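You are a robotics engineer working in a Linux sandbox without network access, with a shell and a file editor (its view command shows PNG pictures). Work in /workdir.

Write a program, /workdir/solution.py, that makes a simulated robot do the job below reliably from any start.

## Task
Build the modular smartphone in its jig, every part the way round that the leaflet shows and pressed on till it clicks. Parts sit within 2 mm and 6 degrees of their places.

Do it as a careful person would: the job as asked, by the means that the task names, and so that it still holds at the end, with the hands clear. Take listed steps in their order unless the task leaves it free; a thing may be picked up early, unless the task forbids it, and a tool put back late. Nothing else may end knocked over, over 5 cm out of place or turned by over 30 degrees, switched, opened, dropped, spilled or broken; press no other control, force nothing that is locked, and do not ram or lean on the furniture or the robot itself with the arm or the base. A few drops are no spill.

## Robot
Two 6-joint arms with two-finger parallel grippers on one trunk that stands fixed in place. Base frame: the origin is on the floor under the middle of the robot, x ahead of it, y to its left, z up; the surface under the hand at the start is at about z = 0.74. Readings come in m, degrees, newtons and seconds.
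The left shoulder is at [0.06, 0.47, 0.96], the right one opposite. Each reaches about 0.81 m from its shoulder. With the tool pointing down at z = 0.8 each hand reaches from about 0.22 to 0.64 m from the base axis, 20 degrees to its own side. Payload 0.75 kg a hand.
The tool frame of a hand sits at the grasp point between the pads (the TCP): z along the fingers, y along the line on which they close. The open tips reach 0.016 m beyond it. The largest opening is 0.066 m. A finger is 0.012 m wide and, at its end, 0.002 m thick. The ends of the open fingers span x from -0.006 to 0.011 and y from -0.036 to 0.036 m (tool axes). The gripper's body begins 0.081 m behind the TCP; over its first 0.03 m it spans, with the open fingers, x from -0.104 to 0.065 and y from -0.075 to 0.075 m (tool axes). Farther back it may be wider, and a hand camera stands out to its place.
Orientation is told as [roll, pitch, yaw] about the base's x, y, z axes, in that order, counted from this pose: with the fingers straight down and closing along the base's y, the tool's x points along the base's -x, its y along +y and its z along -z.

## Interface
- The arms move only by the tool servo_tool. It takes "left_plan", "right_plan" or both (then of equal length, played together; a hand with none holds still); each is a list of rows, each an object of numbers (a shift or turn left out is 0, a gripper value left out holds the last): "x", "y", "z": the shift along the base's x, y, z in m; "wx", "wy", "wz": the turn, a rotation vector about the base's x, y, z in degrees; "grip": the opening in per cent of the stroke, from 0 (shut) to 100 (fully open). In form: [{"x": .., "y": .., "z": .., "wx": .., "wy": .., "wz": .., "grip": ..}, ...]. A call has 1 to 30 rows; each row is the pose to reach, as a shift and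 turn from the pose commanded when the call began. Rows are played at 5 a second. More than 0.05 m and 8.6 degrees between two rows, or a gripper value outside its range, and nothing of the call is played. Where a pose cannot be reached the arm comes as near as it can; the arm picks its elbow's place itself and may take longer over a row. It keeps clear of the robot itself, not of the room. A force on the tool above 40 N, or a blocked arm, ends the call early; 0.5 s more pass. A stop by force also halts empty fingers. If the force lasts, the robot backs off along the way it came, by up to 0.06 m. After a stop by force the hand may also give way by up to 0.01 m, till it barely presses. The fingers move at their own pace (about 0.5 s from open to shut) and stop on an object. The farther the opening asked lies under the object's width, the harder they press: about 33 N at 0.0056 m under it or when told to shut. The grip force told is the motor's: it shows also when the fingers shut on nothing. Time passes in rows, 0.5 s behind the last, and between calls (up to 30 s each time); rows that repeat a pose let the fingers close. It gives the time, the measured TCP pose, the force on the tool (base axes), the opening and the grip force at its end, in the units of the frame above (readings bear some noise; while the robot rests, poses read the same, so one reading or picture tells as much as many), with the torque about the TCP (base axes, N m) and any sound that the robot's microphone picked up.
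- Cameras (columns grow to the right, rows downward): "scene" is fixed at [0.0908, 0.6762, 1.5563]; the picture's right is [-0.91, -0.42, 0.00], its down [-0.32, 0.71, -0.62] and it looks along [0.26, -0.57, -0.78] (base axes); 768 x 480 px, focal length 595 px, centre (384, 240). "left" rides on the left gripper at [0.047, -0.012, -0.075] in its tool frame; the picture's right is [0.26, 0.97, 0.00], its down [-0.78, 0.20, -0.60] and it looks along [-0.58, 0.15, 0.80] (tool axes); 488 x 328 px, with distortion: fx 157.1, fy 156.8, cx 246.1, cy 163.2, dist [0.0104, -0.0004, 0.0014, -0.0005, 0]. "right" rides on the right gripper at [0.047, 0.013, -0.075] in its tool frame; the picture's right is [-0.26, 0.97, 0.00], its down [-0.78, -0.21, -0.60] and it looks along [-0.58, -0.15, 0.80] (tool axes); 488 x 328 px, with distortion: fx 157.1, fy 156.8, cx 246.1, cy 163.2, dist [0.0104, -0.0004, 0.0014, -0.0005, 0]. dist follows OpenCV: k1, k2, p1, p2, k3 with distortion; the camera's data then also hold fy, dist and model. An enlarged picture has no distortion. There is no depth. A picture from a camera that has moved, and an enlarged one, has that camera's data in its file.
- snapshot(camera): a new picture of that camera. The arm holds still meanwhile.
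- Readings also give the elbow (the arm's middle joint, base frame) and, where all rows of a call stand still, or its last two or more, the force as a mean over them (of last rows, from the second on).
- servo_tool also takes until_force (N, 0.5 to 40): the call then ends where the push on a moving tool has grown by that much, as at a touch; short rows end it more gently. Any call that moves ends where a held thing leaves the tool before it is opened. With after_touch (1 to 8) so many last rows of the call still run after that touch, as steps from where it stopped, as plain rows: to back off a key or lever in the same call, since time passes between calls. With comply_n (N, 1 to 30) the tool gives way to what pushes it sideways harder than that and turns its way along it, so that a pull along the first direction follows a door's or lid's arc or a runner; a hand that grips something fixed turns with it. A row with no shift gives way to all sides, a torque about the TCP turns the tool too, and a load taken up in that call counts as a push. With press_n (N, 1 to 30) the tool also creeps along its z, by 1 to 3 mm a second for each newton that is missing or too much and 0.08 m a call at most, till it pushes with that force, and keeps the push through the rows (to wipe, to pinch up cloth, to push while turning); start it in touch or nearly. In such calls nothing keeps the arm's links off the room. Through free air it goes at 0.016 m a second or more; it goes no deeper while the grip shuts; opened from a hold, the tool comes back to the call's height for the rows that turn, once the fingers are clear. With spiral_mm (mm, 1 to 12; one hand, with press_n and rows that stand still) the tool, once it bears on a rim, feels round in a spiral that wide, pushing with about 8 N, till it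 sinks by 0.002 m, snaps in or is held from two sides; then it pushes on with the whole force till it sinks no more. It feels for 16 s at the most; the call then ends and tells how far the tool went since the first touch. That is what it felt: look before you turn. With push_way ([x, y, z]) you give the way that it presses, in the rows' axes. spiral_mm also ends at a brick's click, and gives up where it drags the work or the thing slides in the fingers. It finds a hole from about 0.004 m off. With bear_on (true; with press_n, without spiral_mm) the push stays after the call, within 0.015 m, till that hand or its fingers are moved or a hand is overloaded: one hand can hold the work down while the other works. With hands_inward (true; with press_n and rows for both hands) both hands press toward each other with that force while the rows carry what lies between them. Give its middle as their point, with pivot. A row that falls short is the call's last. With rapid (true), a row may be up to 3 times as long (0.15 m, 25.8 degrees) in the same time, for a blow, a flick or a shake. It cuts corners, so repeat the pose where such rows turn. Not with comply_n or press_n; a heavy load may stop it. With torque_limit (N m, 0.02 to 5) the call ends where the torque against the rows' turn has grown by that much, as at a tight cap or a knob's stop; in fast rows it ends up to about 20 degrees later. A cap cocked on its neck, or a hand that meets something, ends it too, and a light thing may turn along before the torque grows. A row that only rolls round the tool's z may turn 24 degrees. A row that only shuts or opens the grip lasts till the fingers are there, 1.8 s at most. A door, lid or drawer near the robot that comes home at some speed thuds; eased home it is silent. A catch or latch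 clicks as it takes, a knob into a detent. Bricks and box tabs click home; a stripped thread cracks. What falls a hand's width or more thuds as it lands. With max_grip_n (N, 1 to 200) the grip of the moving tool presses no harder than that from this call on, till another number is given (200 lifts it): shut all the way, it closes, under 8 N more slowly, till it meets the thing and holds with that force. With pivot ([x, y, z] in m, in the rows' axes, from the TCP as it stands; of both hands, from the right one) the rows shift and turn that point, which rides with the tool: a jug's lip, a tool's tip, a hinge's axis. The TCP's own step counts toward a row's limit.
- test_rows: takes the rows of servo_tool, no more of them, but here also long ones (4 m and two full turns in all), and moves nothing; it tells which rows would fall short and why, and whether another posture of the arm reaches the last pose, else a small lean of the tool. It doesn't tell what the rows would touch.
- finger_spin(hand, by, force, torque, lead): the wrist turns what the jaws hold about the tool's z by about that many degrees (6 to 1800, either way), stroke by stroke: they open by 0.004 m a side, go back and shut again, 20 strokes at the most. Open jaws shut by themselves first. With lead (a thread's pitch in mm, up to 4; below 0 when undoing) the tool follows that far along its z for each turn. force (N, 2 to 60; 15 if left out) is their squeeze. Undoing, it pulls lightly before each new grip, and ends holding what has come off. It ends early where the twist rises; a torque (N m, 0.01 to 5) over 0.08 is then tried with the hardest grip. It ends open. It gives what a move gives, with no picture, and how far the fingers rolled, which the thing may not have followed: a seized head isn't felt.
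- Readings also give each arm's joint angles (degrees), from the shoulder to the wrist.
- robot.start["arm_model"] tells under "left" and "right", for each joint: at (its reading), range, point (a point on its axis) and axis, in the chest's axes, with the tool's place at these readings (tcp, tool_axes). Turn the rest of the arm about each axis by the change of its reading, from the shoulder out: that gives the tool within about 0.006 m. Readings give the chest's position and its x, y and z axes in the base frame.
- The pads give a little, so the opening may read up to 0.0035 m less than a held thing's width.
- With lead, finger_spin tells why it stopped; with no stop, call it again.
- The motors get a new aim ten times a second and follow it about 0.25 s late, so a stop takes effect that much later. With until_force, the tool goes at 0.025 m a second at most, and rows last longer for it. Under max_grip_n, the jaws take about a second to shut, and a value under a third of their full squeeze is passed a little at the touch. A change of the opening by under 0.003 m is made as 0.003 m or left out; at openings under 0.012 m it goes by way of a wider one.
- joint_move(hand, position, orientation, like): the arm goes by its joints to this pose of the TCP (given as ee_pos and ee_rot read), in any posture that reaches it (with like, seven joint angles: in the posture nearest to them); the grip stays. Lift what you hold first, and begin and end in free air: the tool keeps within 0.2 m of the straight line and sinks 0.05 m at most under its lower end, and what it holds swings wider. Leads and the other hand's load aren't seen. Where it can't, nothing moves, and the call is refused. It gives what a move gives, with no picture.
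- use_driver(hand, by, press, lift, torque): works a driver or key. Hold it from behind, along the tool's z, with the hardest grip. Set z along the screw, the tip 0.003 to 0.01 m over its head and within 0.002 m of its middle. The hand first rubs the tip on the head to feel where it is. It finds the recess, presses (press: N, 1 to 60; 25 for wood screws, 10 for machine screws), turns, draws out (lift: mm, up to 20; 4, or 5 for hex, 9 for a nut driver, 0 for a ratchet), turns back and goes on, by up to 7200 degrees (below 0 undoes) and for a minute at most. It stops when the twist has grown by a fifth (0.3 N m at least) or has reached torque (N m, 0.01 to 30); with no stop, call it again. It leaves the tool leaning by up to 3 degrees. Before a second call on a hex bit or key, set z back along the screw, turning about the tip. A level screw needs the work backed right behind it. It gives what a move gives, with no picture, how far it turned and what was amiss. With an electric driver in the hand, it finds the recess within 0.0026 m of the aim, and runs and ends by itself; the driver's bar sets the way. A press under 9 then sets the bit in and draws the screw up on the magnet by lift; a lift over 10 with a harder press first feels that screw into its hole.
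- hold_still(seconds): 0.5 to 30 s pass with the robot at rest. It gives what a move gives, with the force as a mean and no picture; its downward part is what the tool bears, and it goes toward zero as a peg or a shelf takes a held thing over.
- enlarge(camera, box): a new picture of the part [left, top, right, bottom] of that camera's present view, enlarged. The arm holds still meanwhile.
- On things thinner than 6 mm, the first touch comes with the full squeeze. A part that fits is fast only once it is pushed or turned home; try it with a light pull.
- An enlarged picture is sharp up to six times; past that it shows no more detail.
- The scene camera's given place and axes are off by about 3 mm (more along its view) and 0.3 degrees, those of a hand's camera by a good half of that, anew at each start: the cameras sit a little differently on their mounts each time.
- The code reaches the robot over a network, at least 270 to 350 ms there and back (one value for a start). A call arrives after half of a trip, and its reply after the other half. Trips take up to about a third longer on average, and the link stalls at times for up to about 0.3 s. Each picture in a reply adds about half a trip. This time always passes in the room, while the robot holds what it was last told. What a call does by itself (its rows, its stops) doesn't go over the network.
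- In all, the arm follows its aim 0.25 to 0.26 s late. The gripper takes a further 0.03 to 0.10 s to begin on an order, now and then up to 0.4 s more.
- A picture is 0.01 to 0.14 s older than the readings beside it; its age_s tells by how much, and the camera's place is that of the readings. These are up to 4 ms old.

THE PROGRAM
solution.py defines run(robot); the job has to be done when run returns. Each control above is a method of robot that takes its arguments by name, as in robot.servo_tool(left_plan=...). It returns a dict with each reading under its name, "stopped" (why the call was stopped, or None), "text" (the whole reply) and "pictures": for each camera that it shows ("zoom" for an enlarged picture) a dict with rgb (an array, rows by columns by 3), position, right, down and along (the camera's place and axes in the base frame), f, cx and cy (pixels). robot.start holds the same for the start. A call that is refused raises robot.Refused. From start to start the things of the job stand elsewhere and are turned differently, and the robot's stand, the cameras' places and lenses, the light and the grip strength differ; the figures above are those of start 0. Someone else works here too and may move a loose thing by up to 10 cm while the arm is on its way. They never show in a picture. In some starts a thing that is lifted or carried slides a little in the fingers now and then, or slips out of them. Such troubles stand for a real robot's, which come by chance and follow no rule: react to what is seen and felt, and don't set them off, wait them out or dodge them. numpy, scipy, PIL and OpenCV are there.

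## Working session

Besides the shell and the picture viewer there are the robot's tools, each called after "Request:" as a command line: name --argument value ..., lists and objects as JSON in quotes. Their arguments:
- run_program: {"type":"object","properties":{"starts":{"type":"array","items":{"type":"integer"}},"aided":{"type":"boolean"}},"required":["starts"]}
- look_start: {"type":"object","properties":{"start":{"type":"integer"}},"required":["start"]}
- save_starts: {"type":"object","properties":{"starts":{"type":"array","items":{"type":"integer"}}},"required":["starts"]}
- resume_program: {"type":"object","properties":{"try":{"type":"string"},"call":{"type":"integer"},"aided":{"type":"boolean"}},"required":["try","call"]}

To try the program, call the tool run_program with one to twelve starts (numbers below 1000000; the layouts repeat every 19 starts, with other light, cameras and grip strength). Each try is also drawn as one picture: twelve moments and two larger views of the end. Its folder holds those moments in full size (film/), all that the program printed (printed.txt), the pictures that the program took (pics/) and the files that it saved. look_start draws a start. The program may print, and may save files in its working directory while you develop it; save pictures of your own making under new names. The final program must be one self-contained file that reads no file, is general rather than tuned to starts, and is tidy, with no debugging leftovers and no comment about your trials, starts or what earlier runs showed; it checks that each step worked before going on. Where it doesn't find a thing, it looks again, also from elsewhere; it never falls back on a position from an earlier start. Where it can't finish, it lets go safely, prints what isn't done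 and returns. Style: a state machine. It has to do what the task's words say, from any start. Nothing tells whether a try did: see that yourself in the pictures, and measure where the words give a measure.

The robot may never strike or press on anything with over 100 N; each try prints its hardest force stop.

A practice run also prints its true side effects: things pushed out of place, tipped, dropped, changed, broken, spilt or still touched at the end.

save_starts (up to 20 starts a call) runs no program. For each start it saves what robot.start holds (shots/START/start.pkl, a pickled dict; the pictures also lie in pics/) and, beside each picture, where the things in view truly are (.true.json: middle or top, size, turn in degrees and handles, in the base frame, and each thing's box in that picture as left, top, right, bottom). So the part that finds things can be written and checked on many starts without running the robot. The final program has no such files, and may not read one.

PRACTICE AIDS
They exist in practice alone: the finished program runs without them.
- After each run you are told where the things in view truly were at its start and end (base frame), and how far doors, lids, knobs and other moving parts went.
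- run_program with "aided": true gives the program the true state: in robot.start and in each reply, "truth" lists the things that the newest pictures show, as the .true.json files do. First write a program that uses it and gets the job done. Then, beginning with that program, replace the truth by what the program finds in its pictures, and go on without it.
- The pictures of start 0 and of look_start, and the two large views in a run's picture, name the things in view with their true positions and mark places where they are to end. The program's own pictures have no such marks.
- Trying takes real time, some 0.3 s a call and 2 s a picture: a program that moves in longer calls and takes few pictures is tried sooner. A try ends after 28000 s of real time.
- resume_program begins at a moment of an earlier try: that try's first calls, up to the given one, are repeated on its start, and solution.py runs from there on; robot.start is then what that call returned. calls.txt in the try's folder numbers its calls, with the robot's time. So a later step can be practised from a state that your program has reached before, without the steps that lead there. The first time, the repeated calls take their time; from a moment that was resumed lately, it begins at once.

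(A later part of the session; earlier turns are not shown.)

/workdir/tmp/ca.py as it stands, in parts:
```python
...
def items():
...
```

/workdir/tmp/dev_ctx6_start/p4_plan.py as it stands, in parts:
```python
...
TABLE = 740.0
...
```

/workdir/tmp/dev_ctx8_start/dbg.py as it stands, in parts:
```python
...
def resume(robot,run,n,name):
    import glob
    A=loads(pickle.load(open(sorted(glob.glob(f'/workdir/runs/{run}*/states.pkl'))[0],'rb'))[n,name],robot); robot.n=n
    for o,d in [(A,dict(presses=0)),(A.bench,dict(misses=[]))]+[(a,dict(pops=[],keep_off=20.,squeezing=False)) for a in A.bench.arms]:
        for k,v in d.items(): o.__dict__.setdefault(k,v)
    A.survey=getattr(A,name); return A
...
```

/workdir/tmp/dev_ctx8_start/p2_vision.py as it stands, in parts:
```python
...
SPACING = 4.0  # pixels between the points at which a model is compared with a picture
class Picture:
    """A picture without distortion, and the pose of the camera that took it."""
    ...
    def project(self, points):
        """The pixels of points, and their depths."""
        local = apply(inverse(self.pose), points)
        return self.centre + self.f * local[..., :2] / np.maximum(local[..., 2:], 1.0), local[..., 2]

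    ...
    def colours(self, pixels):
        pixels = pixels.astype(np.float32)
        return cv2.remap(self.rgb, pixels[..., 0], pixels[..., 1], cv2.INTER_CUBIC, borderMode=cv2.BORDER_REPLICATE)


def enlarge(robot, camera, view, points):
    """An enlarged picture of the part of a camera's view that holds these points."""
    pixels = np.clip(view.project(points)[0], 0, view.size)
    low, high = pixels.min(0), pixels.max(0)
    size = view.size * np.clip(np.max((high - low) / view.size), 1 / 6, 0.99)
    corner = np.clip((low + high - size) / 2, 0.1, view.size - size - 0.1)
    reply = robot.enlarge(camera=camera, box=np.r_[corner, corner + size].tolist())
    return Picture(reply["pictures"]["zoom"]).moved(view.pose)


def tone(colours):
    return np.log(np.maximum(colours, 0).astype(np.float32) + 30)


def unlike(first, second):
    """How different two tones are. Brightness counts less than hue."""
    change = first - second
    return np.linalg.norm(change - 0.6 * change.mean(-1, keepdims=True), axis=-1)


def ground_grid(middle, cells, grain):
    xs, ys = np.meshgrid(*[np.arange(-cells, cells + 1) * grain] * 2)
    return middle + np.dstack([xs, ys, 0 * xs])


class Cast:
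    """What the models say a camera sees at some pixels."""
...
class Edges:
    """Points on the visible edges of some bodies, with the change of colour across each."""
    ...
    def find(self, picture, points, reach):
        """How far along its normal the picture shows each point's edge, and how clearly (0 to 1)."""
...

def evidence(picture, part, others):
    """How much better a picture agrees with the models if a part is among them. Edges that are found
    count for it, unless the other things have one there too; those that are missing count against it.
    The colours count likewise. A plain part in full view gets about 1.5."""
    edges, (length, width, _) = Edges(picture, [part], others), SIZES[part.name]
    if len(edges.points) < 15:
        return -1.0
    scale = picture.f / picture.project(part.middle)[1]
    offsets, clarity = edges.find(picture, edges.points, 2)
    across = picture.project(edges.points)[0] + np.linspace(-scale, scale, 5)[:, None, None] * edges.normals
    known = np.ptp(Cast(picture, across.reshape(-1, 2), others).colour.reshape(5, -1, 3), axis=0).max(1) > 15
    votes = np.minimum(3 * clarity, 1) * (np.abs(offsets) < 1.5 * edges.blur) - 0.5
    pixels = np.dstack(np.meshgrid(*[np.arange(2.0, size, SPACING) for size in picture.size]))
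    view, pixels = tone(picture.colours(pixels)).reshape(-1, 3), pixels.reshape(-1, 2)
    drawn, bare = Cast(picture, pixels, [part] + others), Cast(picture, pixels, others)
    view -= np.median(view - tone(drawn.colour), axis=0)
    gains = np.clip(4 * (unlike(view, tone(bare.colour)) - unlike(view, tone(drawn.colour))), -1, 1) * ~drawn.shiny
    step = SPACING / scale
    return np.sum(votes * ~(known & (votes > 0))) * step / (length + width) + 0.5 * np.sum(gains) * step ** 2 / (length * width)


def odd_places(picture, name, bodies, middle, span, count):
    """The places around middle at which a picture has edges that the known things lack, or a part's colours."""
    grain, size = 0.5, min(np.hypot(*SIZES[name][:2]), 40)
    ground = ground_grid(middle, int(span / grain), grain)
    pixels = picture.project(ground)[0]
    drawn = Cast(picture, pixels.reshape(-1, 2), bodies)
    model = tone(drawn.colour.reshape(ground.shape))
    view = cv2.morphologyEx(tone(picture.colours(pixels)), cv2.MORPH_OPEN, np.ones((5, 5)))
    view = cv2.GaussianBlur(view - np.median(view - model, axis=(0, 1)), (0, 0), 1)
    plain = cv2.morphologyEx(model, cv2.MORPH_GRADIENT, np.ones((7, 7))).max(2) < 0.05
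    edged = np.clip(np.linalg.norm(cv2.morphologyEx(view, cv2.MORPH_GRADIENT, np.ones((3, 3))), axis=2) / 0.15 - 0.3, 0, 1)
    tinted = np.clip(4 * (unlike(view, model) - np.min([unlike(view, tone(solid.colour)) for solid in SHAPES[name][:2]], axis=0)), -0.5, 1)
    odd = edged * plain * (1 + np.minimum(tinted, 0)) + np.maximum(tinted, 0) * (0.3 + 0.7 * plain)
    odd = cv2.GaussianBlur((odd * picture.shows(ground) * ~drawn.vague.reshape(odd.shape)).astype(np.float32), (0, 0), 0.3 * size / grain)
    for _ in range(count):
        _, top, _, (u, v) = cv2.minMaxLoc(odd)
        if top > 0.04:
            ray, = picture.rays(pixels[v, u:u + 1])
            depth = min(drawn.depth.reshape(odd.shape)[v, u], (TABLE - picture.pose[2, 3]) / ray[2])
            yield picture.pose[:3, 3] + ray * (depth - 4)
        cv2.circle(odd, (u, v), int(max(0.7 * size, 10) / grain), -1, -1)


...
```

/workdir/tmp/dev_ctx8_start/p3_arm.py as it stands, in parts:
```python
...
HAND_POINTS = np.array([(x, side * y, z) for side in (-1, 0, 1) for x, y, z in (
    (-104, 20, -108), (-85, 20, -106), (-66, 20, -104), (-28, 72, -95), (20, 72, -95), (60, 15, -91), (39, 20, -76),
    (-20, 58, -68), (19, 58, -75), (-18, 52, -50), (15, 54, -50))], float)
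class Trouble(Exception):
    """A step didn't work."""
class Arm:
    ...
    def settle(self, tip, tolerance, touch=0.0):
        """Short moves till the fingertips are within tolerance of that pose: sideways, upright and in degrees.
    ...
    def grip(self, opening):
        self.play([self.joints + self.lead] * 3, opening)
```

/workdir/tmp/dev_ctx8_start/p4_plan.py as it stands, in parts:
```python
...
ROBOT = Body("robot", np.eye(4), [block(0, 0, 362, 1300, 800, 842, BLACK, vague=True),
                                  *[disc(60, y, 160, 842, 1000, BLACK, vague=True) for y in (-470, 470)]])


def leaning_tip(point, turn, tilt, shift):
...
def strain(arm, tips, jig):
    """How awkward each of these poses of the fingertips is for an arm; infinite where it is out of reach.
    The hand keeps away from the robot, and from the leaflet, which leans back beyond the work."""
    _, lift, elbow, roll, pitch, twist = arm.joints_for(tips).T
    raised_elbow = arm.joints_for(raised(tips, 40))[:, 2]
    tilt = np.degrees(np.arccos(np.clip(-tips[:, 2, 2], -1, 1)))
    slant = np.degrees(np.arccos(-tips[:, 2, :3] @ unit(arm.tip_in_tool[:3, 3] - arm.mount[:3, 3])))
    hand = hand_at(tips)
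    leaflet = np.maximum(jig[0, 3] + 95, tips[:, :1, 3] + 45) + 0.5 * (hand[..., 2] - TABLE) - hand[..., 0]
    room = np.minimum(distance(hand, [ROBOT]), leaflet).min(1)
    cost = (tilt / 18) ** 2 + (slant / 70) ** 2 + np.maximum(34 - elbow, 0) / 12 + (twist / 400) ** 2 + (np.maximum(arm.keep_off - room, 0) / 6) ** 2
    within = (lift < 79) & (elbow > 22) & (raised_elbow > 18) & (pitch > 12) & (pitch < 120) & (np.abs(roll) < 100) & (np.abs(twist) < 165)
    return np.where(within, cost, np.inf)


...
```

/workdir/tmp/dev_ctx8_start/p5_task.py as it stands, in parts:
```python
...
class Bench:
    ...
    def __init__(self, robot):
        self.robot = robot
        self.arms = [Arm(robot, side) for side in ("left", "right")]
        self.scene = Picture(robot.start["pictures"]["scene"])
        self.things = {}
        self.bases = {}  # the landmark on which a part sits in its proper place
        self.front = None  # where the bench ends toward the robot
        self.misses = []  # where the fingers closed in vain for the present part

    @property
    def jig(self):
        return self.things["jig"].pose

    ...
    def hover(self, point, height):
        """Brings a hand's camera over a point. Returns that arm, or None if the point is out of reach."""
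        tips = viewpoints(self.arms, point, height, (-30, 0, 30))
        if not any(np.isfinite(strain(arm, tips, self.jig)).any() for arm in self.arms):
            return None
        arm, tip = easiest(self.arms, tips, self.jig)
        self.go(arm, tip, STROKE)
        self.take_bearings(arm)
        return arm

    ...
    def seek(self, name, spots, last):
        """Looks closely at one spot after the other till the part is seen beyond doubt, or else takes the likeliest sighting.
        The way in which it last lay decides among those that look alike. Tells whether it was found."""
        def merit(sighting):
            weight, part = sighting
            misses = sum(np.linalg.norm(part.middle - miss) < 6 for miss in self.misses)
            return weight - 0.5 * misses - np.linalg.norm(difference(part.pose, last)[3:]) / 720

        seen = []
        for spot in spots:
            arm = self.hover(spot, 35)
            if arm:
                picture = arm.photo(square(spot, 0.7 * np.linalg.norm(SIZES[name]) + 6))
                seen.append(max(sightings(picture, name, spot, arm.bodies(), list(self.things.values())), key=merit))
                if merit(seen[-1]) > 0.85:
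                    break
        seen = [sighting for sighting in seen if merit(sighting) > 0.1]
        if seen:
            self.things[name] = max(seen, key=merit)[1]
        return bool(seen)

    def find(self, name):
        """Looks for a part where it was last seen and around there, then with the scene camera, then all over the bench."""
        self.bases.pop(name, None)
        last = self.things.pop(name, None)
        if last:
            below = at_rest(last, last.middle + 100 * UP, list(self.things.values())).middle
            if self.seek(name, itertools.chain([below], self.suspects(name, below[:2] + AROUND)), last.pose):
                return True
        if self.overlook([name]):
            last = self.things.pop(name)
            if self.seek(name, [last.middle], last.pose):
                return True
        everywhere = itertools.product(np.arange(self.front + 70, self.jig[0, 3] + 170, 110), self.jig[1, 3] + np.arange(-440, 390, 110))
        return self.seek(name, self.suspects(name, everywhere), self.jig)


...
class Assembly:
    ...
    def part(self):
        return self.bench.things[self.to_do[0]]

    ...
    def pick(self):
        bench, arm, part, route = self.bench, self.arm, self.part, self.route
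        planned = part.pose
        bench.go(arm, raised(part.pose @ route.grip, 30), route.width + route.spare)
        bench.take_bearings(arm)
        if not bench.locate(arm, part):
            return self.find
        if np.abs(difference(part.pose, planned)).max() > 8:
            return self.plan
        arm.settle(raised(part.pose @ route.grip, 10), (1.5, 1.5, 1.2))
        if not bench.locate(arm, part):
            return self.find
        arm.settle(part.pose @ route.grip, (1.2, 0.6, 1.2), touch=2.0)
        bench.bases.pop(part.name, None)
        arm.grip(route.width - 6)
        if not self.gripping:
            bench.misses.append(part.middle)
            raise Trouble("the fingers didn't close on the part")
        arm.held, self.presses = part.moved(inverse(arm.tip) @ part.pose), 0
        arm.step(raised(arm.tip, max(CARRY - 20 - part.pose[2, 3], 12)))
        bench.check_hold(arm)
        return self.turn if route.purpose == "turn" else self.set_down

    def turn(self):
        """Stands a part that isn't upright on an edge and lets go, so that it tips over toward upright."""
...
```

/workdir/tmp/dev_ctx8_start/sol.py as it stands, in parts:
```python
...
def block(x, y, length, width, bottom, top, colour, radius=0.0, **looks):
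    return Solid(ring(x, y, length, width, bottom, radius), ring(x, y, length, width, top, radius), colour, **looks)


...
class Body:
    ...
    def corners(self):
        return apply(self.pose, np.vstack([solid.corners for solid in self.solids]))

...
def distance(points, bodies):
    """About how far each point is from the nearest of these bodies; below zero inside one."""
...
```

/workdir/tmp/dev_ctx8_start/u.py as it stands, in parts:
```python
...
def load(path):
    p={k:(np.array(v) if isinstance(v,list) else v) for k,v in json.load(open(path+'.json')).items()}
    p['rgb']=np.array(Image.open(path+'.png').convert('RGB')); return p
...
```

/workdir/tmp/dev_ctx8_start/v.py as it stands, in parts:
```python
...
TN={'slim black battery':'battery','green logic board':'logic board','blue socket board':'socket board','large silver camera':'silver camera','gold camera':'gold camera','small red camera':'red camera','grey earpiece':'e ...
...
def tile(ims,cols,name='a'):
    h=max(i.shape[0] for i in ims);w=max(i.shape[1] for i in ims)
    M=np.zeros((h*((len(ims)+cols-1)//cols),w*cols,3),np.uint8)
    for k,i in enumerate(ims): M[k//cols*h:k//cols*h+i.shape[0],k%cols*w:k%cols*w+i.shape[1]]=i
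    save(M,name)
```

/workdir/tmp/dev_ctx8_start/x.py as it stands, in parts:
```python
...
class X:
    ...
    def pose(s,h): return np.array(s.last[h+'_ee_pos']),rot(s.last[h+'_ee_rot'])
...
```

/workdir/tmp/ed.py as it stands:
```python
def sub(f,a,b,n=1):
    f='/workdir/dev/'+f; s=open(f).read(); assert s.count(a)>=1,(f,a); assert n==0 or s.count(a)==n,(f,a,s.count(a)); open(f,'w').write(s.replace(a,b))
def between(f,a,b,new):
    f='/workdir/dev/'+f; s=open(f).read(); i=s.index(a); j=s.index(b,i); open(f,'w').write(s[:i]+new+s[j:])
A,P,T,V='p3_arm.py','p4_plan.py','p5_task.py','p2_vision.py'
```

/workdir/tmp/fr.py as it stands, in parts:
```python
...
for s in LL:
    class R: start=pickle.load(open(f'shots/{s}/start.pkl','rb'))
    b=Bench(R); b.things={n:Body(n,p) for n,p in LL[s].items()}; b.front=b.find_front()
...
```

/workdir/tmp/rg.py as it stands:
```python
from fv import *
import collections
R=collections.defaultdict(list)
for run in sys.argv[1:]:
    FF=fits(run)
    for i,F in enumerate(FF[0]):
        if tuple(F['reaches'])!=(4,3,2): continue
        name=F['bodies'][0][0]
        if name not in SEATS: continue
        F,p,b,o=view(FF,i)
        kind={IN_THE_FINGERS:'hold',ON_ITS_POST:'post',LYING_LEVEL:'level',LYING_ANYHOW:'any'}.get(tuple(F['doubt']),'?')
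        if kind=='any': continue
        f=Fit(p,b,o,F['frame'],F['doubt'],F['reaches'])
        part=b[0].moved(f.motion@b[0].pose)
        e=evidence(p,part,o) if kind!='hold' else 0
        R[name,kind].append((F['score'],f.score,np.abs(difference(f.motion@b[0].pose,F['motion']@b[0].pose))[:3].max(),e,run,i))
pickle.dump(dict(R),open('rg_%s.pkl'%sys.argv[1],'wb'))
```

```bash
cd /workdir/tmp; cat > e1.py <<'EOF'
from ed import *
between(V,'def unlike(','def ground_grid','''def unlike(first, second, lighting=0.6):
    """How different two tones are. That share of a difference in brightness is put down to the lighting."""
    change = first - second
    return np.linalg.norm(change - lighting * change.mean(-1, keepdims=True), axis=-1)


''')
between(V,'def evidence(','def odd_places','''def evidence(picture, part, others):
    """How much better a picture agrees with the models if a part is among them. Its outline counts, its details
    unless the other things have an edge there too, and its colours. A part in full view gets about 1.5."""
    edges, (length, width, _) = Edges(picture, [part], others), SIZES[part.name]
    if len(edges.points) < 15:
        return -1.0
    scale = picture.f / picture.project(part.middle)[1]
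    step, detail = SPACING / scale, edges.edge >= len(part.solids[0].edges)
    offsets, clarity = edges.find(picture, edges.points, max(2, 0.375 * scale))
    votes = np.minimum(3 * clarity, 1) * (np.abs(offsets) < 1.5 * edges.blur) - 0.5
    across = picture.project(edges.points)[0] + np.linspace(-scale, scale, 5)[:, None, None] * edges.normals
    known = np.ptp(Cast(picture, across.reshape(-1, 2), others).colour.reshape(5, -1, 3), axis=0).max(1) > 15
    outline = np.sum(votes[~detail]) / max(np.sum(~detail), 1)
    details = np.sum(votes[detail & ~(known & (votes > 0))]) / max(np.sum(detail), 20 / step)
    pixels = np.dstack(np.meshgrid(*[np.arange(2.0, size, SPACING) for size in picture.size]))
    view, pixels = tone(picture.colours(pixels)).reshape(-1, 3), pixels.reshape(-1, 2)
    drawn, bare = Cast(picture, pixels, [part] + others), Cast(picture, pixels, others)
    view -= np.median(view - tone(drawn.colour), axis=0)
    misfit = unlike(view, tone(drawn.colour), np.where(drawn.shiny, 0.85, 0.6)[:, None])[drawn.body == 0]
    gains = np.clip(4 * (unlike(view, tone(bare.colour))[drawn.body == 0] - misfit), -1, 1)
    return outline + 2 * details + 1.4 * np.sum(gains) * step ** 2 / (length * width) - 2 * np.sum(np.minimum(misfit, 0.4)) / max(len(misfit), 1)


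''')
EOF
python e1.py; cat s3.py; cat pl.py; cat fv.py; ls ../runs | tail -30
```

```text
import sys; sys.path.insert(0,'dev')
from v import *
import re
for run in sys.argv[1:]:
    st,log=pickle.load(open(f'runs/{run}/log.pkl','rb'))
    class R: start=st
    arms={s:Arm(R,s) for s in('left','right')}
    for n,name,k,r in log:
        if 'out of reach' in r['text'] or r.get('stopped') and 'force' in r['stopped']:
            s='left' if 'left_plan' in k else 'right'; a=arms[s]; a.read(r); T=a.forward(a.joints); tip=T@a.tip_in_tool
            o=arms['left' if s=='right' else 'right']; o.read(r)
            why=re.search(r"row \d+: (.*?)\)",r['text']); H=hand_at(tip); d=distance(H,[ROBOT])
            print(run[-7:],n,s[0],'tip',tip[:3,3].round(),'wrist',(T[:3,3]-HAND*T[:3,2]).round(),'J',a.joints.round(),'room %.0f'%d.min(),HAND_POINTS[d.argmin()],'other',o.tip[:3,3].round(),(why[1][:60] if why else r['stopped'][-110:-70]))
import sys; sys.path.insert(0,'dev')
from v import *
LL=pickle.load(open('tmp/layouts.pkl','rb'))
class R: start=pickle.load(open('shots/0/start.pkl','rb'))
arms=[Arm(R,'left'),Arm(R,'right')]
a=arms[0]; assert np.allclose(a.backward(a.forward(a.joints)),a.joints) and np.allclose(a.backward(np.array([a.forward(a.joints)]*2))[1],a.joints)
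def tilt(T): return np.degrees(np.arccos(-T[2,2]))
print('   '+' '.join(n[:8].ljust(8) for n in SEATS))
for s in map(int,sys.argv[1:]) if sys.argv[1:] else LL:
    W={n:Body(n,p) for n,p in LL[s].items()}; jig=W['jig'].pose; row=[]; t=time.time()
    for n in SEATS:
        seat=jig@pose(SEATS[n]); txt=''
        for k in range(4):
            try: r=Route(W[n],seat,[b for m,b in W.items() if m!=n],arms,jig,jig[0,3]-236)
            except Trouble: txt+='XX'; break
            txt+='%s%d'%(r.arm.side[0].upper(),tilt(r.grip)+.5)+('x' if abs(r.grip[0,1])>.7 else 'y')
            if k==0: c=r.cost
            W[n].pose=r.goal
            if r.purpose=='seat': break
            txt+='(%d,%d,%d)'%tuple(r.goal[:3,3]-(0,0,740))
        W[n].pose=seat; row.append((txt+('!%d'%c if c>8 else '')).ljust(4))
    print('%2d'%s,' '.join(row),'%.0fs'%(time.time()-t),flush=True)
# usage: fv.py run cols zoom fitnumbers...   (run = glob prefix, e.g. 021 or 021_start3); 'r' suffix = raw picture
import sys; sys.path.insert(0,'/workdir/dev')
from v import *
def fits(run): return pickle.load(open(sorted(glob.glob(f'/workdir/runs/{run}*/fits.pkl'))[0],'rb'))
def bodies(l): return [ROBOT if n=="robot" else Body(n,T,FINGERS[1 if f else -1] if n=="finger" else None) for n,T,f in l]
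def view(FF,i):
    F=FF[0][i]; p=Picture.__new__(Picture); p.rgb=cv2.imdecode(FF[1][F['pic']],1).astype(np.float32); p.size=np.array(p.rgb.shape[1::-1]); p.f,p.centre,p.pose=F['cam']
    return F,p,bodies(F['bodies']),bodies(F['others'])
if __name__=='__main__':
    FF=fits(sys.argv[1]); ims=[]
    for i in sys.argv[4:]:
        F,p,b,o=view(FF,int(i.rstrip('r'))); z=float(sys.argv[3])*488/p.size[0]
        im=overlay(p,[x.moved(F['motion']@x.pose) for x in b],o,z=z) if i[-1]!='r' else cv2.resize((255*(p.rgb/255)**.7).astype(np.uint8),None,fx=z,fy=z,interpolation=cv2.INTER_CUBIC)
        cv2.putText(im,'%s @%d %.2f'%(i,F['n'],F['score']),(4,16),0,.55,(255,0,255),2); ims.append(im)
    tile(ims,int(sys.argv[2]))
021_start17
021_start3
021_start6
022_start3
023_start3
024_start3
025_start12
025_start14
025_start18
025_start8
026_start18
027_start8
028_start8
029_start21
029_start25
029_start26
029_start27
029_start33
029_start34
029_start36
029_start37
030_start12
030_start14
030_start27
030_start3
031_start12
031_start13
031_start3
031_start4
031_start5
```

```bash
cd /workdir/tmp; python s3.py 031_start4 031_start13 031_start5 031_start12 029_start37 029_start21 029_start34 2>&1 | tail -40
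```

```text
Traceback (most recent call last):
  File "/workdir/tmp/s3.py", line 2, in <module>
    from v import *
ModuleNotFoundError: No module named 'v'
```

```bash
cd /workdir; python tmp/s3.py 031_start4 031_start13 031_start5 031_start12 029_start37 029_start21 029_start34 029_start25 029_start36 025_start18 2>&1 | tail -40; cat dev/v.py
```

```text
start18 782 l tip [218. 234. 786.] wrist [ 218.  236. 1002.] J [-56.  21. 124.  -0.  35. -11.] room -5 [ 15. -54. -50.] other [ 291. -436.  976.] the arm would meet the robot's body; short by 0.004 m and 2.
start18 783 l tip [218. 235. 786.] wrist [ 218.  236. 1002.] J [-56.  21. 124.  -0.  35. -11.] room -6 [ 15. -54. -50.] other [ 291. -436.  976.] the arm would meet the robot's body; short by 0.003 m and 3.
start18 784 l tip [217. 235. 786.] wrist [ 218.  236. 1002.] J [-56.  21. 124.  -0.  34. -11.] room -6 [ 15. -54. -50.] other [ 291. -436.  976.] the arm would meet the robot's body; short by 0.004 m and 3.
start18 785 l tip [217. 235. 786.] wrist [ 218.  236. 1002.] J [-56.  21. 124.  -0.  35. -11.] room -6 [ 15. -54. -50.] other [ 291. -436.  976.] the arm would meet the robot's body; short by 0.004 m and 3.
start18 786 l tip [217. 235. 786.] wrist [ 218.  236. 1002.] J [-56.  21. 124.  -0.  35. -11.] room -6 [ 15. -54. -50.] other [ 291. -436.  976.] the arm would meet the robot's body; short by 0.004 m and 3.
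start18 787 l tip [217. 239. 783.] wrist [220. 237. 998.] J [-56.  21. 124.  -0.  35. -12.] room -9 [ 15. -54. -50.] other [ 291. -436.  976.] the arm would meet the robot's body; short by 0.001 m and 4.
start18 788 l tip [217. 239. 783.] wrist [220. 237. 998.] J [-56.  21. 124.  -0.  35. -12.] room -9 [ 15. -54. -50.] other [ 291. -436.  976.] the arm would meet the robot's body; short by 0.004 m and 3.
start18 789 l tip [217. 239. 783.] wrist [220. 237. 998.] J [-56.  21. 124.  -0.  35. -12.] room -9 [ 15. -54. -50.] other [ 291. -436.  976.] the arm would meet the robot's body; short by 0.003 m and 3.
start18 790 l tip [217. 239. 783.] wrist [220. 237. 998.] J [-56.  21. 124.  -0.  35. -12.] room -9 [ 15. -54. -50.] other [ 291. -436.  976.] the arm would meet the robot's body; short by 0.004 m and 3.
start18 791 l tip [217. 239. 783.] wrist [220. 237. 998.] J [-56.  21. 124.  -0.  35. -12.] room -9 [ 15. -54. -50.] other [ 291. -436.  976.] the arm would meet the robot's body; short by 0.005 m and 3.
start18 792 l tip [217. 239. 783.] wrist [220. 237. 998.] J [-56.  21. 124.  -0.  35. -13.] room -9 [ 15. -54. -50.] other [ 291. -436.  976.] the arm would meet the robot's body; short by 0.004 m and 3.
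start18 793 l tip [217. 239. 783.] wrist [220. 237. 998.] J [-56.  21. 124.  -0.  35. -13.] room -9 [ 15. -54. -50.] other [ 291. -436.  976.] the arm would meet the robot's body; short by 0.004 m and 3.
start18 794 l tip [217. 239. 782.] wrist [220. 237. 998.] J [-56.  21. 124.  -0.  35. -13.] room -10 [ 15. -54. -50.] other [ 291. -436.  976.] the arm would meet the robot's body; short by 0.004 m and 3.
start18 795 l tip [217. 239. 782.] wrist [220. 237. 998.] J [-56.  21. 124.  -0.  35. -13.] room -10 [ 15. -54. -50.] other [ 291. -436.  976.] the arm would meet the robot's body; short by 0.004 m and 3.
start18 796 l tip [217. 239. 782.] wrist [220. 237. 998.] J [-56.  21. 124.  -0.  35. -13.] room -10 [ 15. -54. -50.] other [ 291. -436.  976.] the arm would meet the robot's body; short by 0.004 m and 3.
start18 797 l tip [217. 239. 782.] wrist [220. 237. 998.] J [-56.  21. 124.  -0.  35. -13.] room -10 [ 15. -54. -50.] other [ 291. -436.  976.] the arm would meet the robot's body; short by 0.005 m and 3.
start18 798 l tip [217. 240. 782.] wrist [220. 237. 998.] J [-56.  21. 124.  -0.  35. -13.] room -10 [ 15. -54. -50.] other [ 291. -436.  976.] the arm would meet the robot's body; short by 0.003 m and 3.
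start18 799 l tip [217. 240. 782.] wrist [220. 237. 998.] J [-56.  21. 124.  -0.  35. -13.] room -10 [ 15. -54. -50.] other [ 291. -436.  976.] the arm would meet the robot's body; short by 0.005 m and 3.
start18 800 l tip [217. 240. 782.] wrist [220. 237. 998.] J [-56.  21. 124.  -0.  35. -13.] room -10 [ 15. -54. -50.] other [ 291. -436.  976.] the arm would meet the robot's body; short by 0.004 m and 3.
start18 806 l tip [224. 228. 803.] wrist [ 219.  234. 1019.] J [-56.  18. 123.   0.  36.  -4.] room 10 [ 15. -54. -50.] other [ 291. -437.  976.] the arm would meet the robot's body; short by 0.001 m and 6.
start18 808 l tip [221. 232. 787.] wrist [ 218.  235. 1003.] J [-56.  21. 124.   0.  34.  -9.] room -5 [ 15. -54. -50.] other [ 291. -437.  976.] the arm would meet the robot's body; short by 0.002 m and 5.
start18 809 l tip [220. 232. 786.] wrist [ 218.  235. 1002.] J [-56.  21. 124.   0.  34.  -9.] room -6 [ 15. -54. -50.] other [ 291. -437.  976.] the arm would meet the robot's body; short by 0.008 m and 4.
start18 810 l tip [220. 232. 786.] wrist [ 218.  235. 1002.] J [-56.  21. 124.   0.  34.  -9.] room -6 [ 15. -54. -50.] other [ 291. -437.  976.] the arm would meet the robot's body; short by 0.009 m and 3.
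start18 811 l tip [220. 233. 786.] wrist [ 219.  235. 1002.] J [-56.  21. 124.   0.  34.  -9.] room -6 [ 15. -54. -50.] other [ 291. -437.  976.] the arm would meet the robot's body; short by 0.008 m and 3.
start18 812 l tip [220. 233. 786.] wrist [ 219.  235. 1002.] J [-56.  21. 124.   0.  34.  -9.] room -6 [ 15. -54. -50.] other [ 291. -437.  976.] the arm would meet the robot's body; short by 0.008 m and 3.
start18 813 l tip [220. 233. 786.] wrist [ 218.  235. 1002.] J [-56.  21. 124.   0.  34.  -9.] room -6 [ 15. -54. -50.] other [ 291. -437.  976.] the arm would meet the robot's body; short by 0.008 m and 3.
start18 814 l tip [220. 233. 786.] wrist [ 218.  235. 1002.] J [-56.  21. 124.   0.  34.  -9.] room -6 [ 15. -54. -50.] other [ 291. -437.  976.] the arm would meet the robot's body; short by 0.007 m and 3.
start18 815 l tip [220. 233. 786.] wrist [ 218.  235. 1002.] J [-56.  21. 124.   0.  34.  -9.] room -6 [ 15. -54. -50.] other [ 291. -437.  976.] the arm would meet the robot's body; short by 0.008 m and 3.
start18 816 l tip [220. 233. 786.] wrist [ 218.  235. 1002.] J [-56.  21. 124.   0.  34.  -9.] room -6 [ 15. -54. -50.] other [ 291. -437.  976.] the arm would meet the robot's body; short by 0.008 m and 3.
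start18 817 l tip [220. 233. 786.] wrist [ 218.  235. 1002.] J [-56.  21. 124.   0.  34.  -9.] room -6 [ 15. -54. -50.] other [ 291. -437.  976.] the arm would meet the robot's body; short by 0.008 m and 3.
start18 818 l tip [220. 233. 786.] wrist [ 218.  235. 1002.] J [-56.  21. 124.   0.  34.  -9.] room -6 [ 15. -54. -50.] other [ 291. -437.  976.] the arm would meet the robot's body; short by 0.007 m and 3.
start18 819 l tip [220. 233. 786.] wrist [ 218.  235. 1002.] J [-56.  21. 124.   0.  34.  -9.] room -6 [ 15. -54. -50.] other [ 291. -437.  976.] the arm would meet the robot's body; short by 0.007 m and 3.
start18 820 l tip [220. 233. 786.] wrist [ 218.  235. 1002.] J [-56.  21. 124.   0.  34.  -9.] room -6 [ 15. -54. -50.] other [ 291. -437.  976.] the arm would meet the robot's body; short by 0.009 m and 3.
start18 821 l tip [220. 233. 786.] wrist [ 218.  235. 1002.] J [-56.  21. 124.   0.  34.  -9.] room -6 [ 15. -54. -50.] other [ 291. -437.  976.] the arm would meet the robot's body; short by 0.008 m and 3.
start18 822 l tip [220. 233. 786.] wrist [ 218.  235. 1002.] J [-56.  21. 124.   0.  34.  -9.] room -6 [ 15. -54. -50.] other [ 291. -437.  976.] the arm would meet the robot's body; short by 0.008 m and 3.
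start18 823 l tip [220. 233. 786.] wrist [ 218.  235. 1002.] J [-56.  21. 124.   0.  34.  -9.] room -6 [ 15. -54. -50.] other [ 291. -437.  976.] the arm would meet the robot's body; short by 0.008 m and 3.
start18 824 l tip [220. 233. 786.] wrist [ 218.  235. 1002.] J [-56.  21. 124.   0.  34.  -9.] room -6 [ 15. -54. -50.] other [ 291. -437.  976.] the arm would meet the robot's body; short by 0.008 m and 3.
start18 825 l tip [220. 233. 786.] wrist [ 218.  235. 1002.] J [-56.  21. 124.   0.  34.  -9.] room -6 [ 15. -54. -50.] other [ 291. -437.  976.] the arm would meet the robot's body; short by 0.009 m and 3.
start18 826 l tip [220. 233. 786.] wrist [ 218.  235. 1002.] J [-56.  21. 124.   0.  34.  -9.] room -7 [ 15. -54. -50.] other [ 291. -437.  976.] the arm would meet the robot's body; short by 0.007 m and 3.
start18 827 l tip [220. 233. 786.] wrist [ 218.  235. 1002.] J [-56.  21. 124.   0.  34.  -9.] room -7 [ 15. -54. -50.] other [ 291. -437.  976.] the arm would meet the robot's body; short by 0.008 m and 3.
import sys; sys.path.insert(0,'/workdir/dev')
import build; build.build()
from sol import *
import pickle,glob,json,time
from u import load,save
np.set_printoptions(precision=2,suppress=True,linewidth=200)
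TN={'slim black battery':'battery','green logic board':'logic board','blue socket board':'socket board','large silver camera':'silver camera','gold camera':'gold camera','small red camera':'red camera','grey earpiece':'earpiece','black speaker box':'speaker','white card reader':'card reader','purple headphone module':'headphone module','copper vibration module':'vibration module','chip shield':'chip shield','amber flex strip':'flex strip','orange back shell':'back shell','black lens bezel':'lens bezel','smartphone frame':'jig'}
def truth(things):
    return {TN[t['name']]:flat(t['centre'][0]*1e3,t['centre'][1]*1e3,t['foot_top_z'][0]*1e3+(FLOOR_HEIGHT-14 if 'frame' in t['name'] else 0),t['yaw']) for t in things if t['name'] in TN}
def readpose(r,h): return pose(1e3*np.array(r[h+'_ee_pos']),Rotation.from_euler('xyz',r[h+'_ee_rot'],degrees=True).as_matrix()@np.diag([-1.,1,-1]))
def overlay(p,bodies,others=[],z=2,gamma=.8):
    im=cv2.resize((255*(np.clip(p.rgb,0,255)/255)**gamma).astype(np.uint8),None,fx=z,fy=z,interpolation=cv2.INTER_CUBIC)
    e=Edges(p,bodies,others)
    if len(e.points):
        o,c=e.find(p,e.points,2)
        for q,a,b in zip(p.project(e.points)[0],o,c):
            cv2.circle(im,tuple(np.round(((q+.5)*z-.5)*16).astype(int).tolist()),14,(0,255,0) if abs(a)<1 and b>.3 else (255,0,0),-1,cv2.LINE_AA,4)
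    return im
def render(p,bodies):
    W,H=p.size; uv=np.dstack(np.meshgrid(np.arange(W),np.arange(H))).reshape(-1,2).astype(float)
    return Cast(p,uv,bodies).colour.reshape(H,W,3)
def tile(ims,cols,name='a'):
    h=max(i.shape[0] for i in ims);w=max(i.shape[1] for i in ims)
    M=np.zeros((h*((len(ims)+cols-1)//cols),w*cols,3),np.uint8)
    for k,i in enumerate(ims): M[k//cols*h:k//cols*h+i.shape[0],k%cols*w:k%cols*w+i.shape[1]]=i
    save(M,name)
```

```bash
cd /workdir; python tmp/s3.py 031_start4 031_start13 031_start5 031_start12 029_start37 029_start21 029_start34 029_start25 029_start36 2>&1 | cut -c1-210 | head -24
```

```text
_start4 649 l tip [459. 183. 788.] wrist [279. 183. 906.] J [-53.  46. 106. 106.  43.  36.] room 129 [-104.   20. -108.] other [ 304. -440.  982.] ol passed its limit at 58 N (the reading
start13 392 l tip [353.  24. 770.] wrist [219.  14. 939.] J [-71.  56.  74.  50.  51.  70.] room 22 [-104.  -20. -108.] other [ 302. -441.  982.] the arm would meet the robot's body; short by 0.004 m and 0.
start13 402 l tip [347.  42. 793.] wrist [218.  32. 966.] J [-70.  50.  80.  48.  50.  68.] room 17 [-104.  -20. -108.] other [ 303. -440.  981.] the arm would meet the robot's body; short by 0.018 m and 4.
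start13 413 l tip [350.  42. 790.] wrist [219.  31. 962.] J [-70.  51.  79.  48.  51.  68.] room 19 [-104.  -20. -108.] other [ 302. -440.  981.] the arm would meet the robot's body; short by 0.017 m and 4.
start13 436 l tip [354.  24. 766.] wrist [217.  16. 932.] J [-71.  56.  75.  52.  50.  68.] room 23 [-104.  -20. -108.] other [ 303. -442.  979.] the arm would meet the robot's body; short by 0.005 m and 1.
start13 438 l tip [352.  27. 776.] wrist [216.  17. 943.] J [-71.  55.  75.  50.  51.  70.] room 21 [-104.  -20. -108.] other [ 303. -442.  980.] the arm would meet the robot's body; short by 0.005 m and 0.
start13 446 r tip [ 706. -260.  804.] wrist [ 604. -294.  991.] J [18. 68. 38. -1. 43. 49.] room 429 [ 60. -15. -91.] other [303. 434. 979.] ol passed its limit at 40 N (the reading
start13 685 r tip [352.  21. 787.] wrist [217.  15. 955.] J [ 72.  58.  65. -47.  52. -72.] room 21 [-104.   20. -108.] other [304. 432. 978.] the arm would meet the robot's body; short by 0.003 m and 8.
start13 691 r tip [352.  21. 789.] wrist [217.  15. 957.] J [ 72.  58.  65. -47.  52. -70.] room 21 [-104.   20. -108.] other [303. 432. 978.] the arm would meet the robot's body; short by 0.002 m and 3.
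start13 692 r tip [352.  19. 787.] wrist [216.  13. 954.] J [ 72.  58.  66. -48.  52. -70.] room 21 [-104.   20. -108.] other [303. 432. 978.] the arm would meet the robot's body; short by 0.004 m and 0.
_start5 302 l tip [331. 119. 790.] wrist [215. 132. 971.] J [-65.  37. 104.  56.  34.  46.] room 5 [-104.  -20. -108.] other [ 295. -444.  979.] the arm would meet the robot's body; short by 0.001 m and 5.
_start5 307 l tip [330. 122. 789.] wrist [216. 134. 972.] J [-65.  37. 105.  54.  33.  48.] room 4 [-104.  -20. -108.] other [ 295. -444.  979.] the arm would meet the robot's body; short by 0.001 m and 5.
start12 227 l tip [349. 103. 794.] wrist [217. 116. 964.] J [-66.  40. 101.  62.  36.  68.] room 19 [-104.   20. -108.] other [ 303. -433.  980.] the arm would meet the robot's body; short by 0.021 m and 1.
start12 233 l tip [351. 104. 790.] wrist [225. 116. 965.] J [-65.  40. 100.  58.  36.  67.] room 22 [-104.   20. -108.] other [ 303. -433.  980.] the arm would meet the robot's body; short by 0.002 m and 6.
start12 239 l tip [351. 106. 791.] wrist [224. 119. 965.] J [-65.  40. 101.  60.  35.  68.] room 22 [-104.   20. -108.] other [ 302. -433.  980.] the arm would meet the robot's body; short by 0.001 m and 3.
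start12 1340 r tip [329. -38. 846.] wrist [117. -23. 883.] J [ 83.  59.  82. -87.  81. 138.] room 46 [ 20. -72. -95.] other [307. 446. 983.] the arm would meet the robot's body; short by 0.004 m and 0.
```

```bash
cd /workdir; python - <<'EOF'
import json,glob,pickle,numpy as np
import sys; sys.path.insert(0,'dev')
from v import *
LL=pickle.load(open('tmp/layouts.pkl','rb'))
names=set()
for s in range(19):
    T={}
    for f in glob.glob(f'shots/{s}/pics/*scene*.true.json')+glob.glob(f'shots/{s}/*scene*.true.json'):
        d=json.load(open(f)); d=d['things'] if isinstance(d,dict) and 'things' in d else d
        for t in d: T[t['name']]=t
    names|=set(T)
    W={n:Body(n,p) for n,p in LL[s].items()}
    C=np.vstack([b.corners() for b in W.values()])
    extra=[(n,np.round(1e3*np.array(t.get('centre',t.get('top')))).astype(int).tolist(),t.get('yaw')) for n,t in T.items() if n not in TN]
    print(s,'jig',W['jig'].pose[:2,3].round(),'ext',C.min(0)[:2].round(),C.max(0)[:2].round(),'bat',W['battery'].pose[:2,3].round(),'shell',W['back shell'].pose[:2,3].round(),extra)
print(names-set(TN))
EOF
```

```text
0 jig [473. 140.] ext [ 260. -218.] [567. 532.] bat [421. -32.] shell [344. 163.] [('module board', [377, -115, 746], -91.0)]
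1 jig [473. 240.] ext [ 256. -202.] [592. 646.] bat [ 397. -167.] shell [322. 262.] [('module board', [374, 11, 746], -88.0)]
2 jig [373. 240.] ext [ 171. -113.] [464. 650.] bat [403.  24.] shell [237. 221.] [('module board', [297, 0, 746], -83.0)]
3 jig [423. 140.] ext [ 217. -311.] [502. 541.] bat [ 300. -275.] shell [300. 146.] []
4 jig [473. 190.] ext [ 266. -164.] [610. 588.] bat [578. 306.] shell [327. 182.] [('module board', [464, -61, 746], -92.0)]
5 jig [423. 240.] ext [ 212. -219.] [550. 547.] bat [ 485. -179.] shell [250. 267.] [('module board', [338, 42, 746], -93.0)]
6 jig [423.  40.] ext [ 216. -315.] [538. 420.] bat [ 505. -199.] shell [321.  24.] [('module board', [400, -206, 746], -95.0)]
7 jig [473.  40.] ext [ 258. -337.] [580. 368.] bat [ 541. -216.] shell [360.  62.] [('module board', [438, -202, 746], -113.0)]
8 jig [523.  40.] ext [ 317. -396.] [635. 392.] bat [ 577. -361.] shell [376.  34.] [('module board', [477, -173, 746], -93.0)]
9 jig [423. 140.] ext [ 239. -195.] [547. 566.] bat [497.   1.] shell [307. 144.] []
10 jig [423. 240.] ext [ 222. -139.] [489. 594.] bat [ 293. -106.] shell [270. 251.] [('module board', [337, 8, 746], -90.0)]
11 jig [473. 190.] ext [ 259. -237.] [563. 572.] bat [ 387. -200.] shell [322. 235.] []
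12 jig [423. 140.] ext [ 230. -207.] [644. 518.] bat [605. -91.] shell [287. 134.] [('module board', [369, -85, 746], -77.0)]
13 jig [423.  40.] ext [ 216. -398.] [528. 435.] bat [ 277. -368.] shell [267.  33.] []
14 jig [473.  90.] ext [ 281. -295.] [597. 435.] bat [ 500. -155.] shell [346.  61.] []
15 jig [373. 140.] ext [ 177. -271.] [479. 467.] bat [ 409. -233.] shell [235. 110.] []
16 jig [473. 240.] ext [ 260. -166.] [620. 592.] bat [ 581. -128.] shell [311. 228.] []
17 jig [423.  90.] ext [ 212. -291.] [542. 458.] bat [ 468. -167.] shell [266.  56.] []
18 jig [373. 240.] ext [ 172. -109.] [591. 576.] bat [551. -51.] shell [224. 236.] [('module board', [333, -1, 746], -85.0)]
{'module board'}
```

```bash
cd /workdir; ls shots/13 shots/13/pics; python - <<'EOF'
import sys; sys.path.insert(0,'dev')
from v import *
ims=[]
for s in (13,12,18,8,4,2):
    st=pickle.load(open(f'shots/{s}/start.pkl','rb')); p=Picture(st['pictures']['scene']); im=p.rgb.astype(np.uint8).copy()
    for x in range(200,801,100):
        q=p.project(np.array([(x,y,740) for y in (-500,700)],float))[0]
        q=p.project(np.array([(x,y,740) for y in range(-500,701,100)],float))[0].astype(int)
        cv2.polylines(im,[q],False,(255,255,0),1); cv2.putText(im,str(x),tuple(q[6].tolist()),0,.4,(255,0,255),1)
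    cv2.putText(im,str(s),(5,20),0,.7,(255,0,0),2); ims.append(im)
tile(ims,2)
EOF
```

```text
shots/13:
pics
start.pkl

shots/13/pics:
000_left.json
000_left.png
000_left.true.json
000_right.json
000_right.png
000_right.true.json
000_scene.json
000_scene.png
000_scene.true.json
```

View /workdir/tmp/a.png

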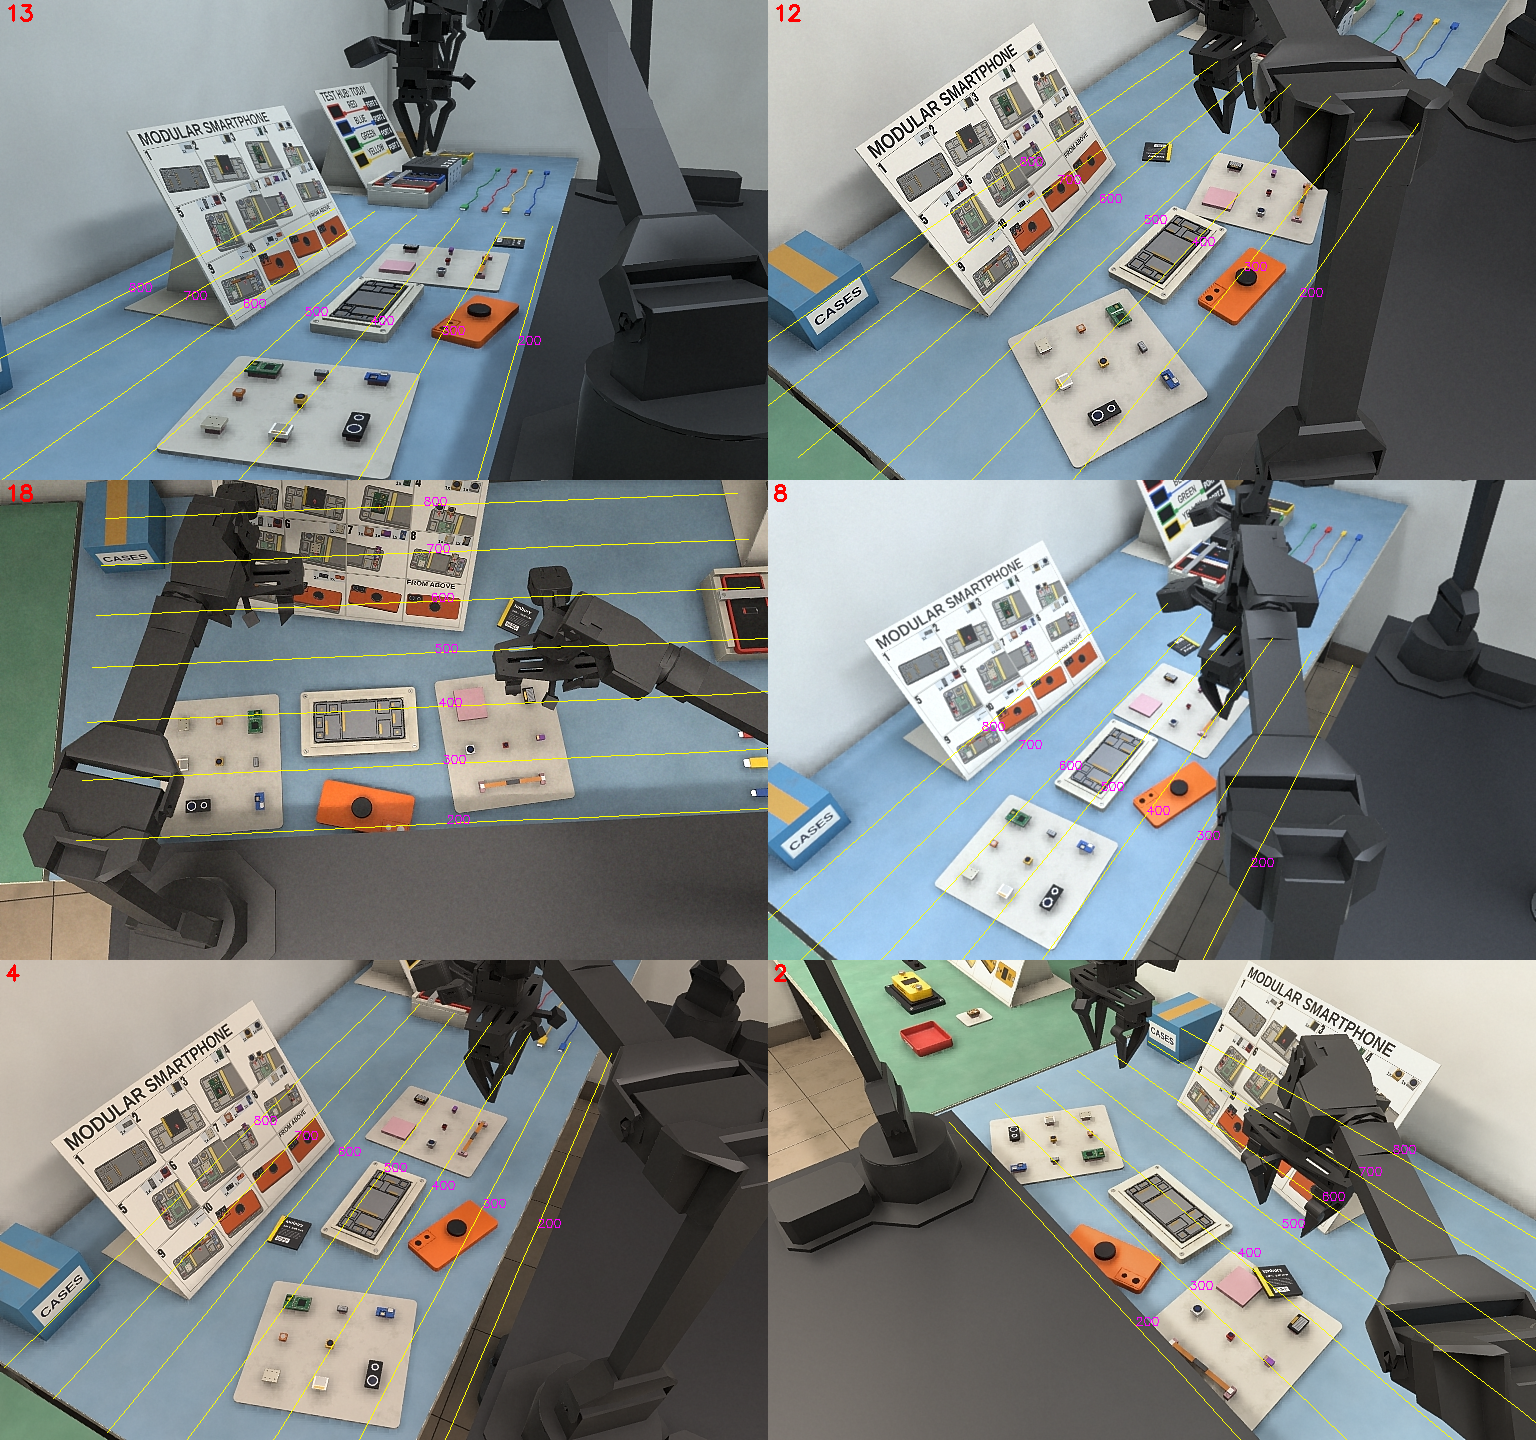

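```bash
cd /workdir/tmp; cat > e2.py <<'EOF'
from ed import *
sub(T,'[3:]) / 720','[3:]) / 1500')
sub(T,'if merit(seen[-1]) > 0.85:','if merit(seen[-1]) > 1.0:')
sub(T,'if merit(sighting) > 0.1]','if merit(sighting) > 0.35]')
sub(T,'''        if not any(np.isfinite(strain(arm, tips, self.jig)).any() for arm in self.arms):''',
'''        if point[0] > self.jig[0, 3] + 230 or not any(np.isfinite(strain(arm, tips, self.jig)).any() for arm in self.arms):''')
sub(T,'''Returns that arm, or None if the point is out of reach."""''','''Returns that arm, or None if the point is out of reach or beyond the work."""''')
sub(T,'''        self.misses = []  # where the fingers closed in vain for the present part
''','''        self.misses = []  # where the fingers went in vain for the present part
        self.lost = {}  # the parts that are looked for, as they were last seen
''')
sub(T,'''        last = self.things.pop(name, None)
        if last:
''','''        last = self.lost[name] = self.things.pop(name, self.lost.get(name))
        if last:
''')
sub(T,'''        arm.settle(part.pose @ route.grip, (1.2, 0.6, 1.2), touch=2.0)
        bench.bases.pop(part.name, None)
        arm.grip(route.width - 6)
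        if not self.gripping:
            bench.misses.append(part.middle)
            raise Trouble("the fingers didn't close on the part")
''','''        bench.misses.append(part.middle)
        arm.settle(part.pose @ route.grip, (1.2, 0.6, 1.2), touch=2.0)
        bench.bases.pop(part.name, None)
        arm.grip(route.width - 6)
        if not self.gripping:
            raise Trouble("the fingers didn't close on the part")
        bench.misses.pop()
''')
sub(P,'''    room = np.minimum(distance(hand, [ROBOT]), leaflet).min(1)
''','''    room = np.minimum(distance(hand, [KEEP_OUT]) - 15 * (HAND_POINTS[:, 0] < -80), leaflet).min(1)
''')
sub(P,'''    The hand keeps away from the robot, and from the leaflet, which leans back beyond the work."""''','''    The hand keeps away from the robot, its camera most of all, and from the leaflet, which leans back beyond the work."""''')
sub(P,'''for y in (-470, 470)]])
''','''for y in (-470, 470)]])
KEEP_OUT = Body("robot", np.eye(4), [block(0, 0, 362, 1300, TABLE, 842, BLACK), *ROBOT.solids[1:]])
''')
sub('dbg.py',"dict(misses=[])","dict(misses=[],lost={})")
EOF
python e2.py; cd ..; (python tmp/pl.py 18 2 15 13 > tmp/o1.txt 2>&1 &) ; sleep 3; cd tmp; python rg.py 029_start25 029_start26 029_start27 029_start33 029_start34; cat o1.txt
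```

```text
   battery  logic bo silver c gold cam earpiece red came chip shi vibratio headphon socket b card rea speaker  flex str back she lens bez
18 R16y(395,50,12)L0x!8 L0y  L0x  L0x  L0y  L0y  L0x  L0x  L4y  L0y  L0y  L12y L0y  L12x L8x  2s
 2 L0x  L0y  L0x  L0x  L0x  L0y  L0y  L0x  L0x  L16x!8 L0y  L8y  L12x(319,7,4)L0y L8x  L0x  5s
15 R4x(413,-51,12)L12x L0y  L4x  L0x  L0y  L16y L0x  L0x  R16y L0y  L0y  R16y L12y L12x L8x  2s
13 R16x L0y  R0y(326,-41,0)L0x L0x  L0y  R0x(338,-1,0)L0y L0y  L8y  R4y  L12y L8y  R4y  R12y L0x  L0x  6s
```

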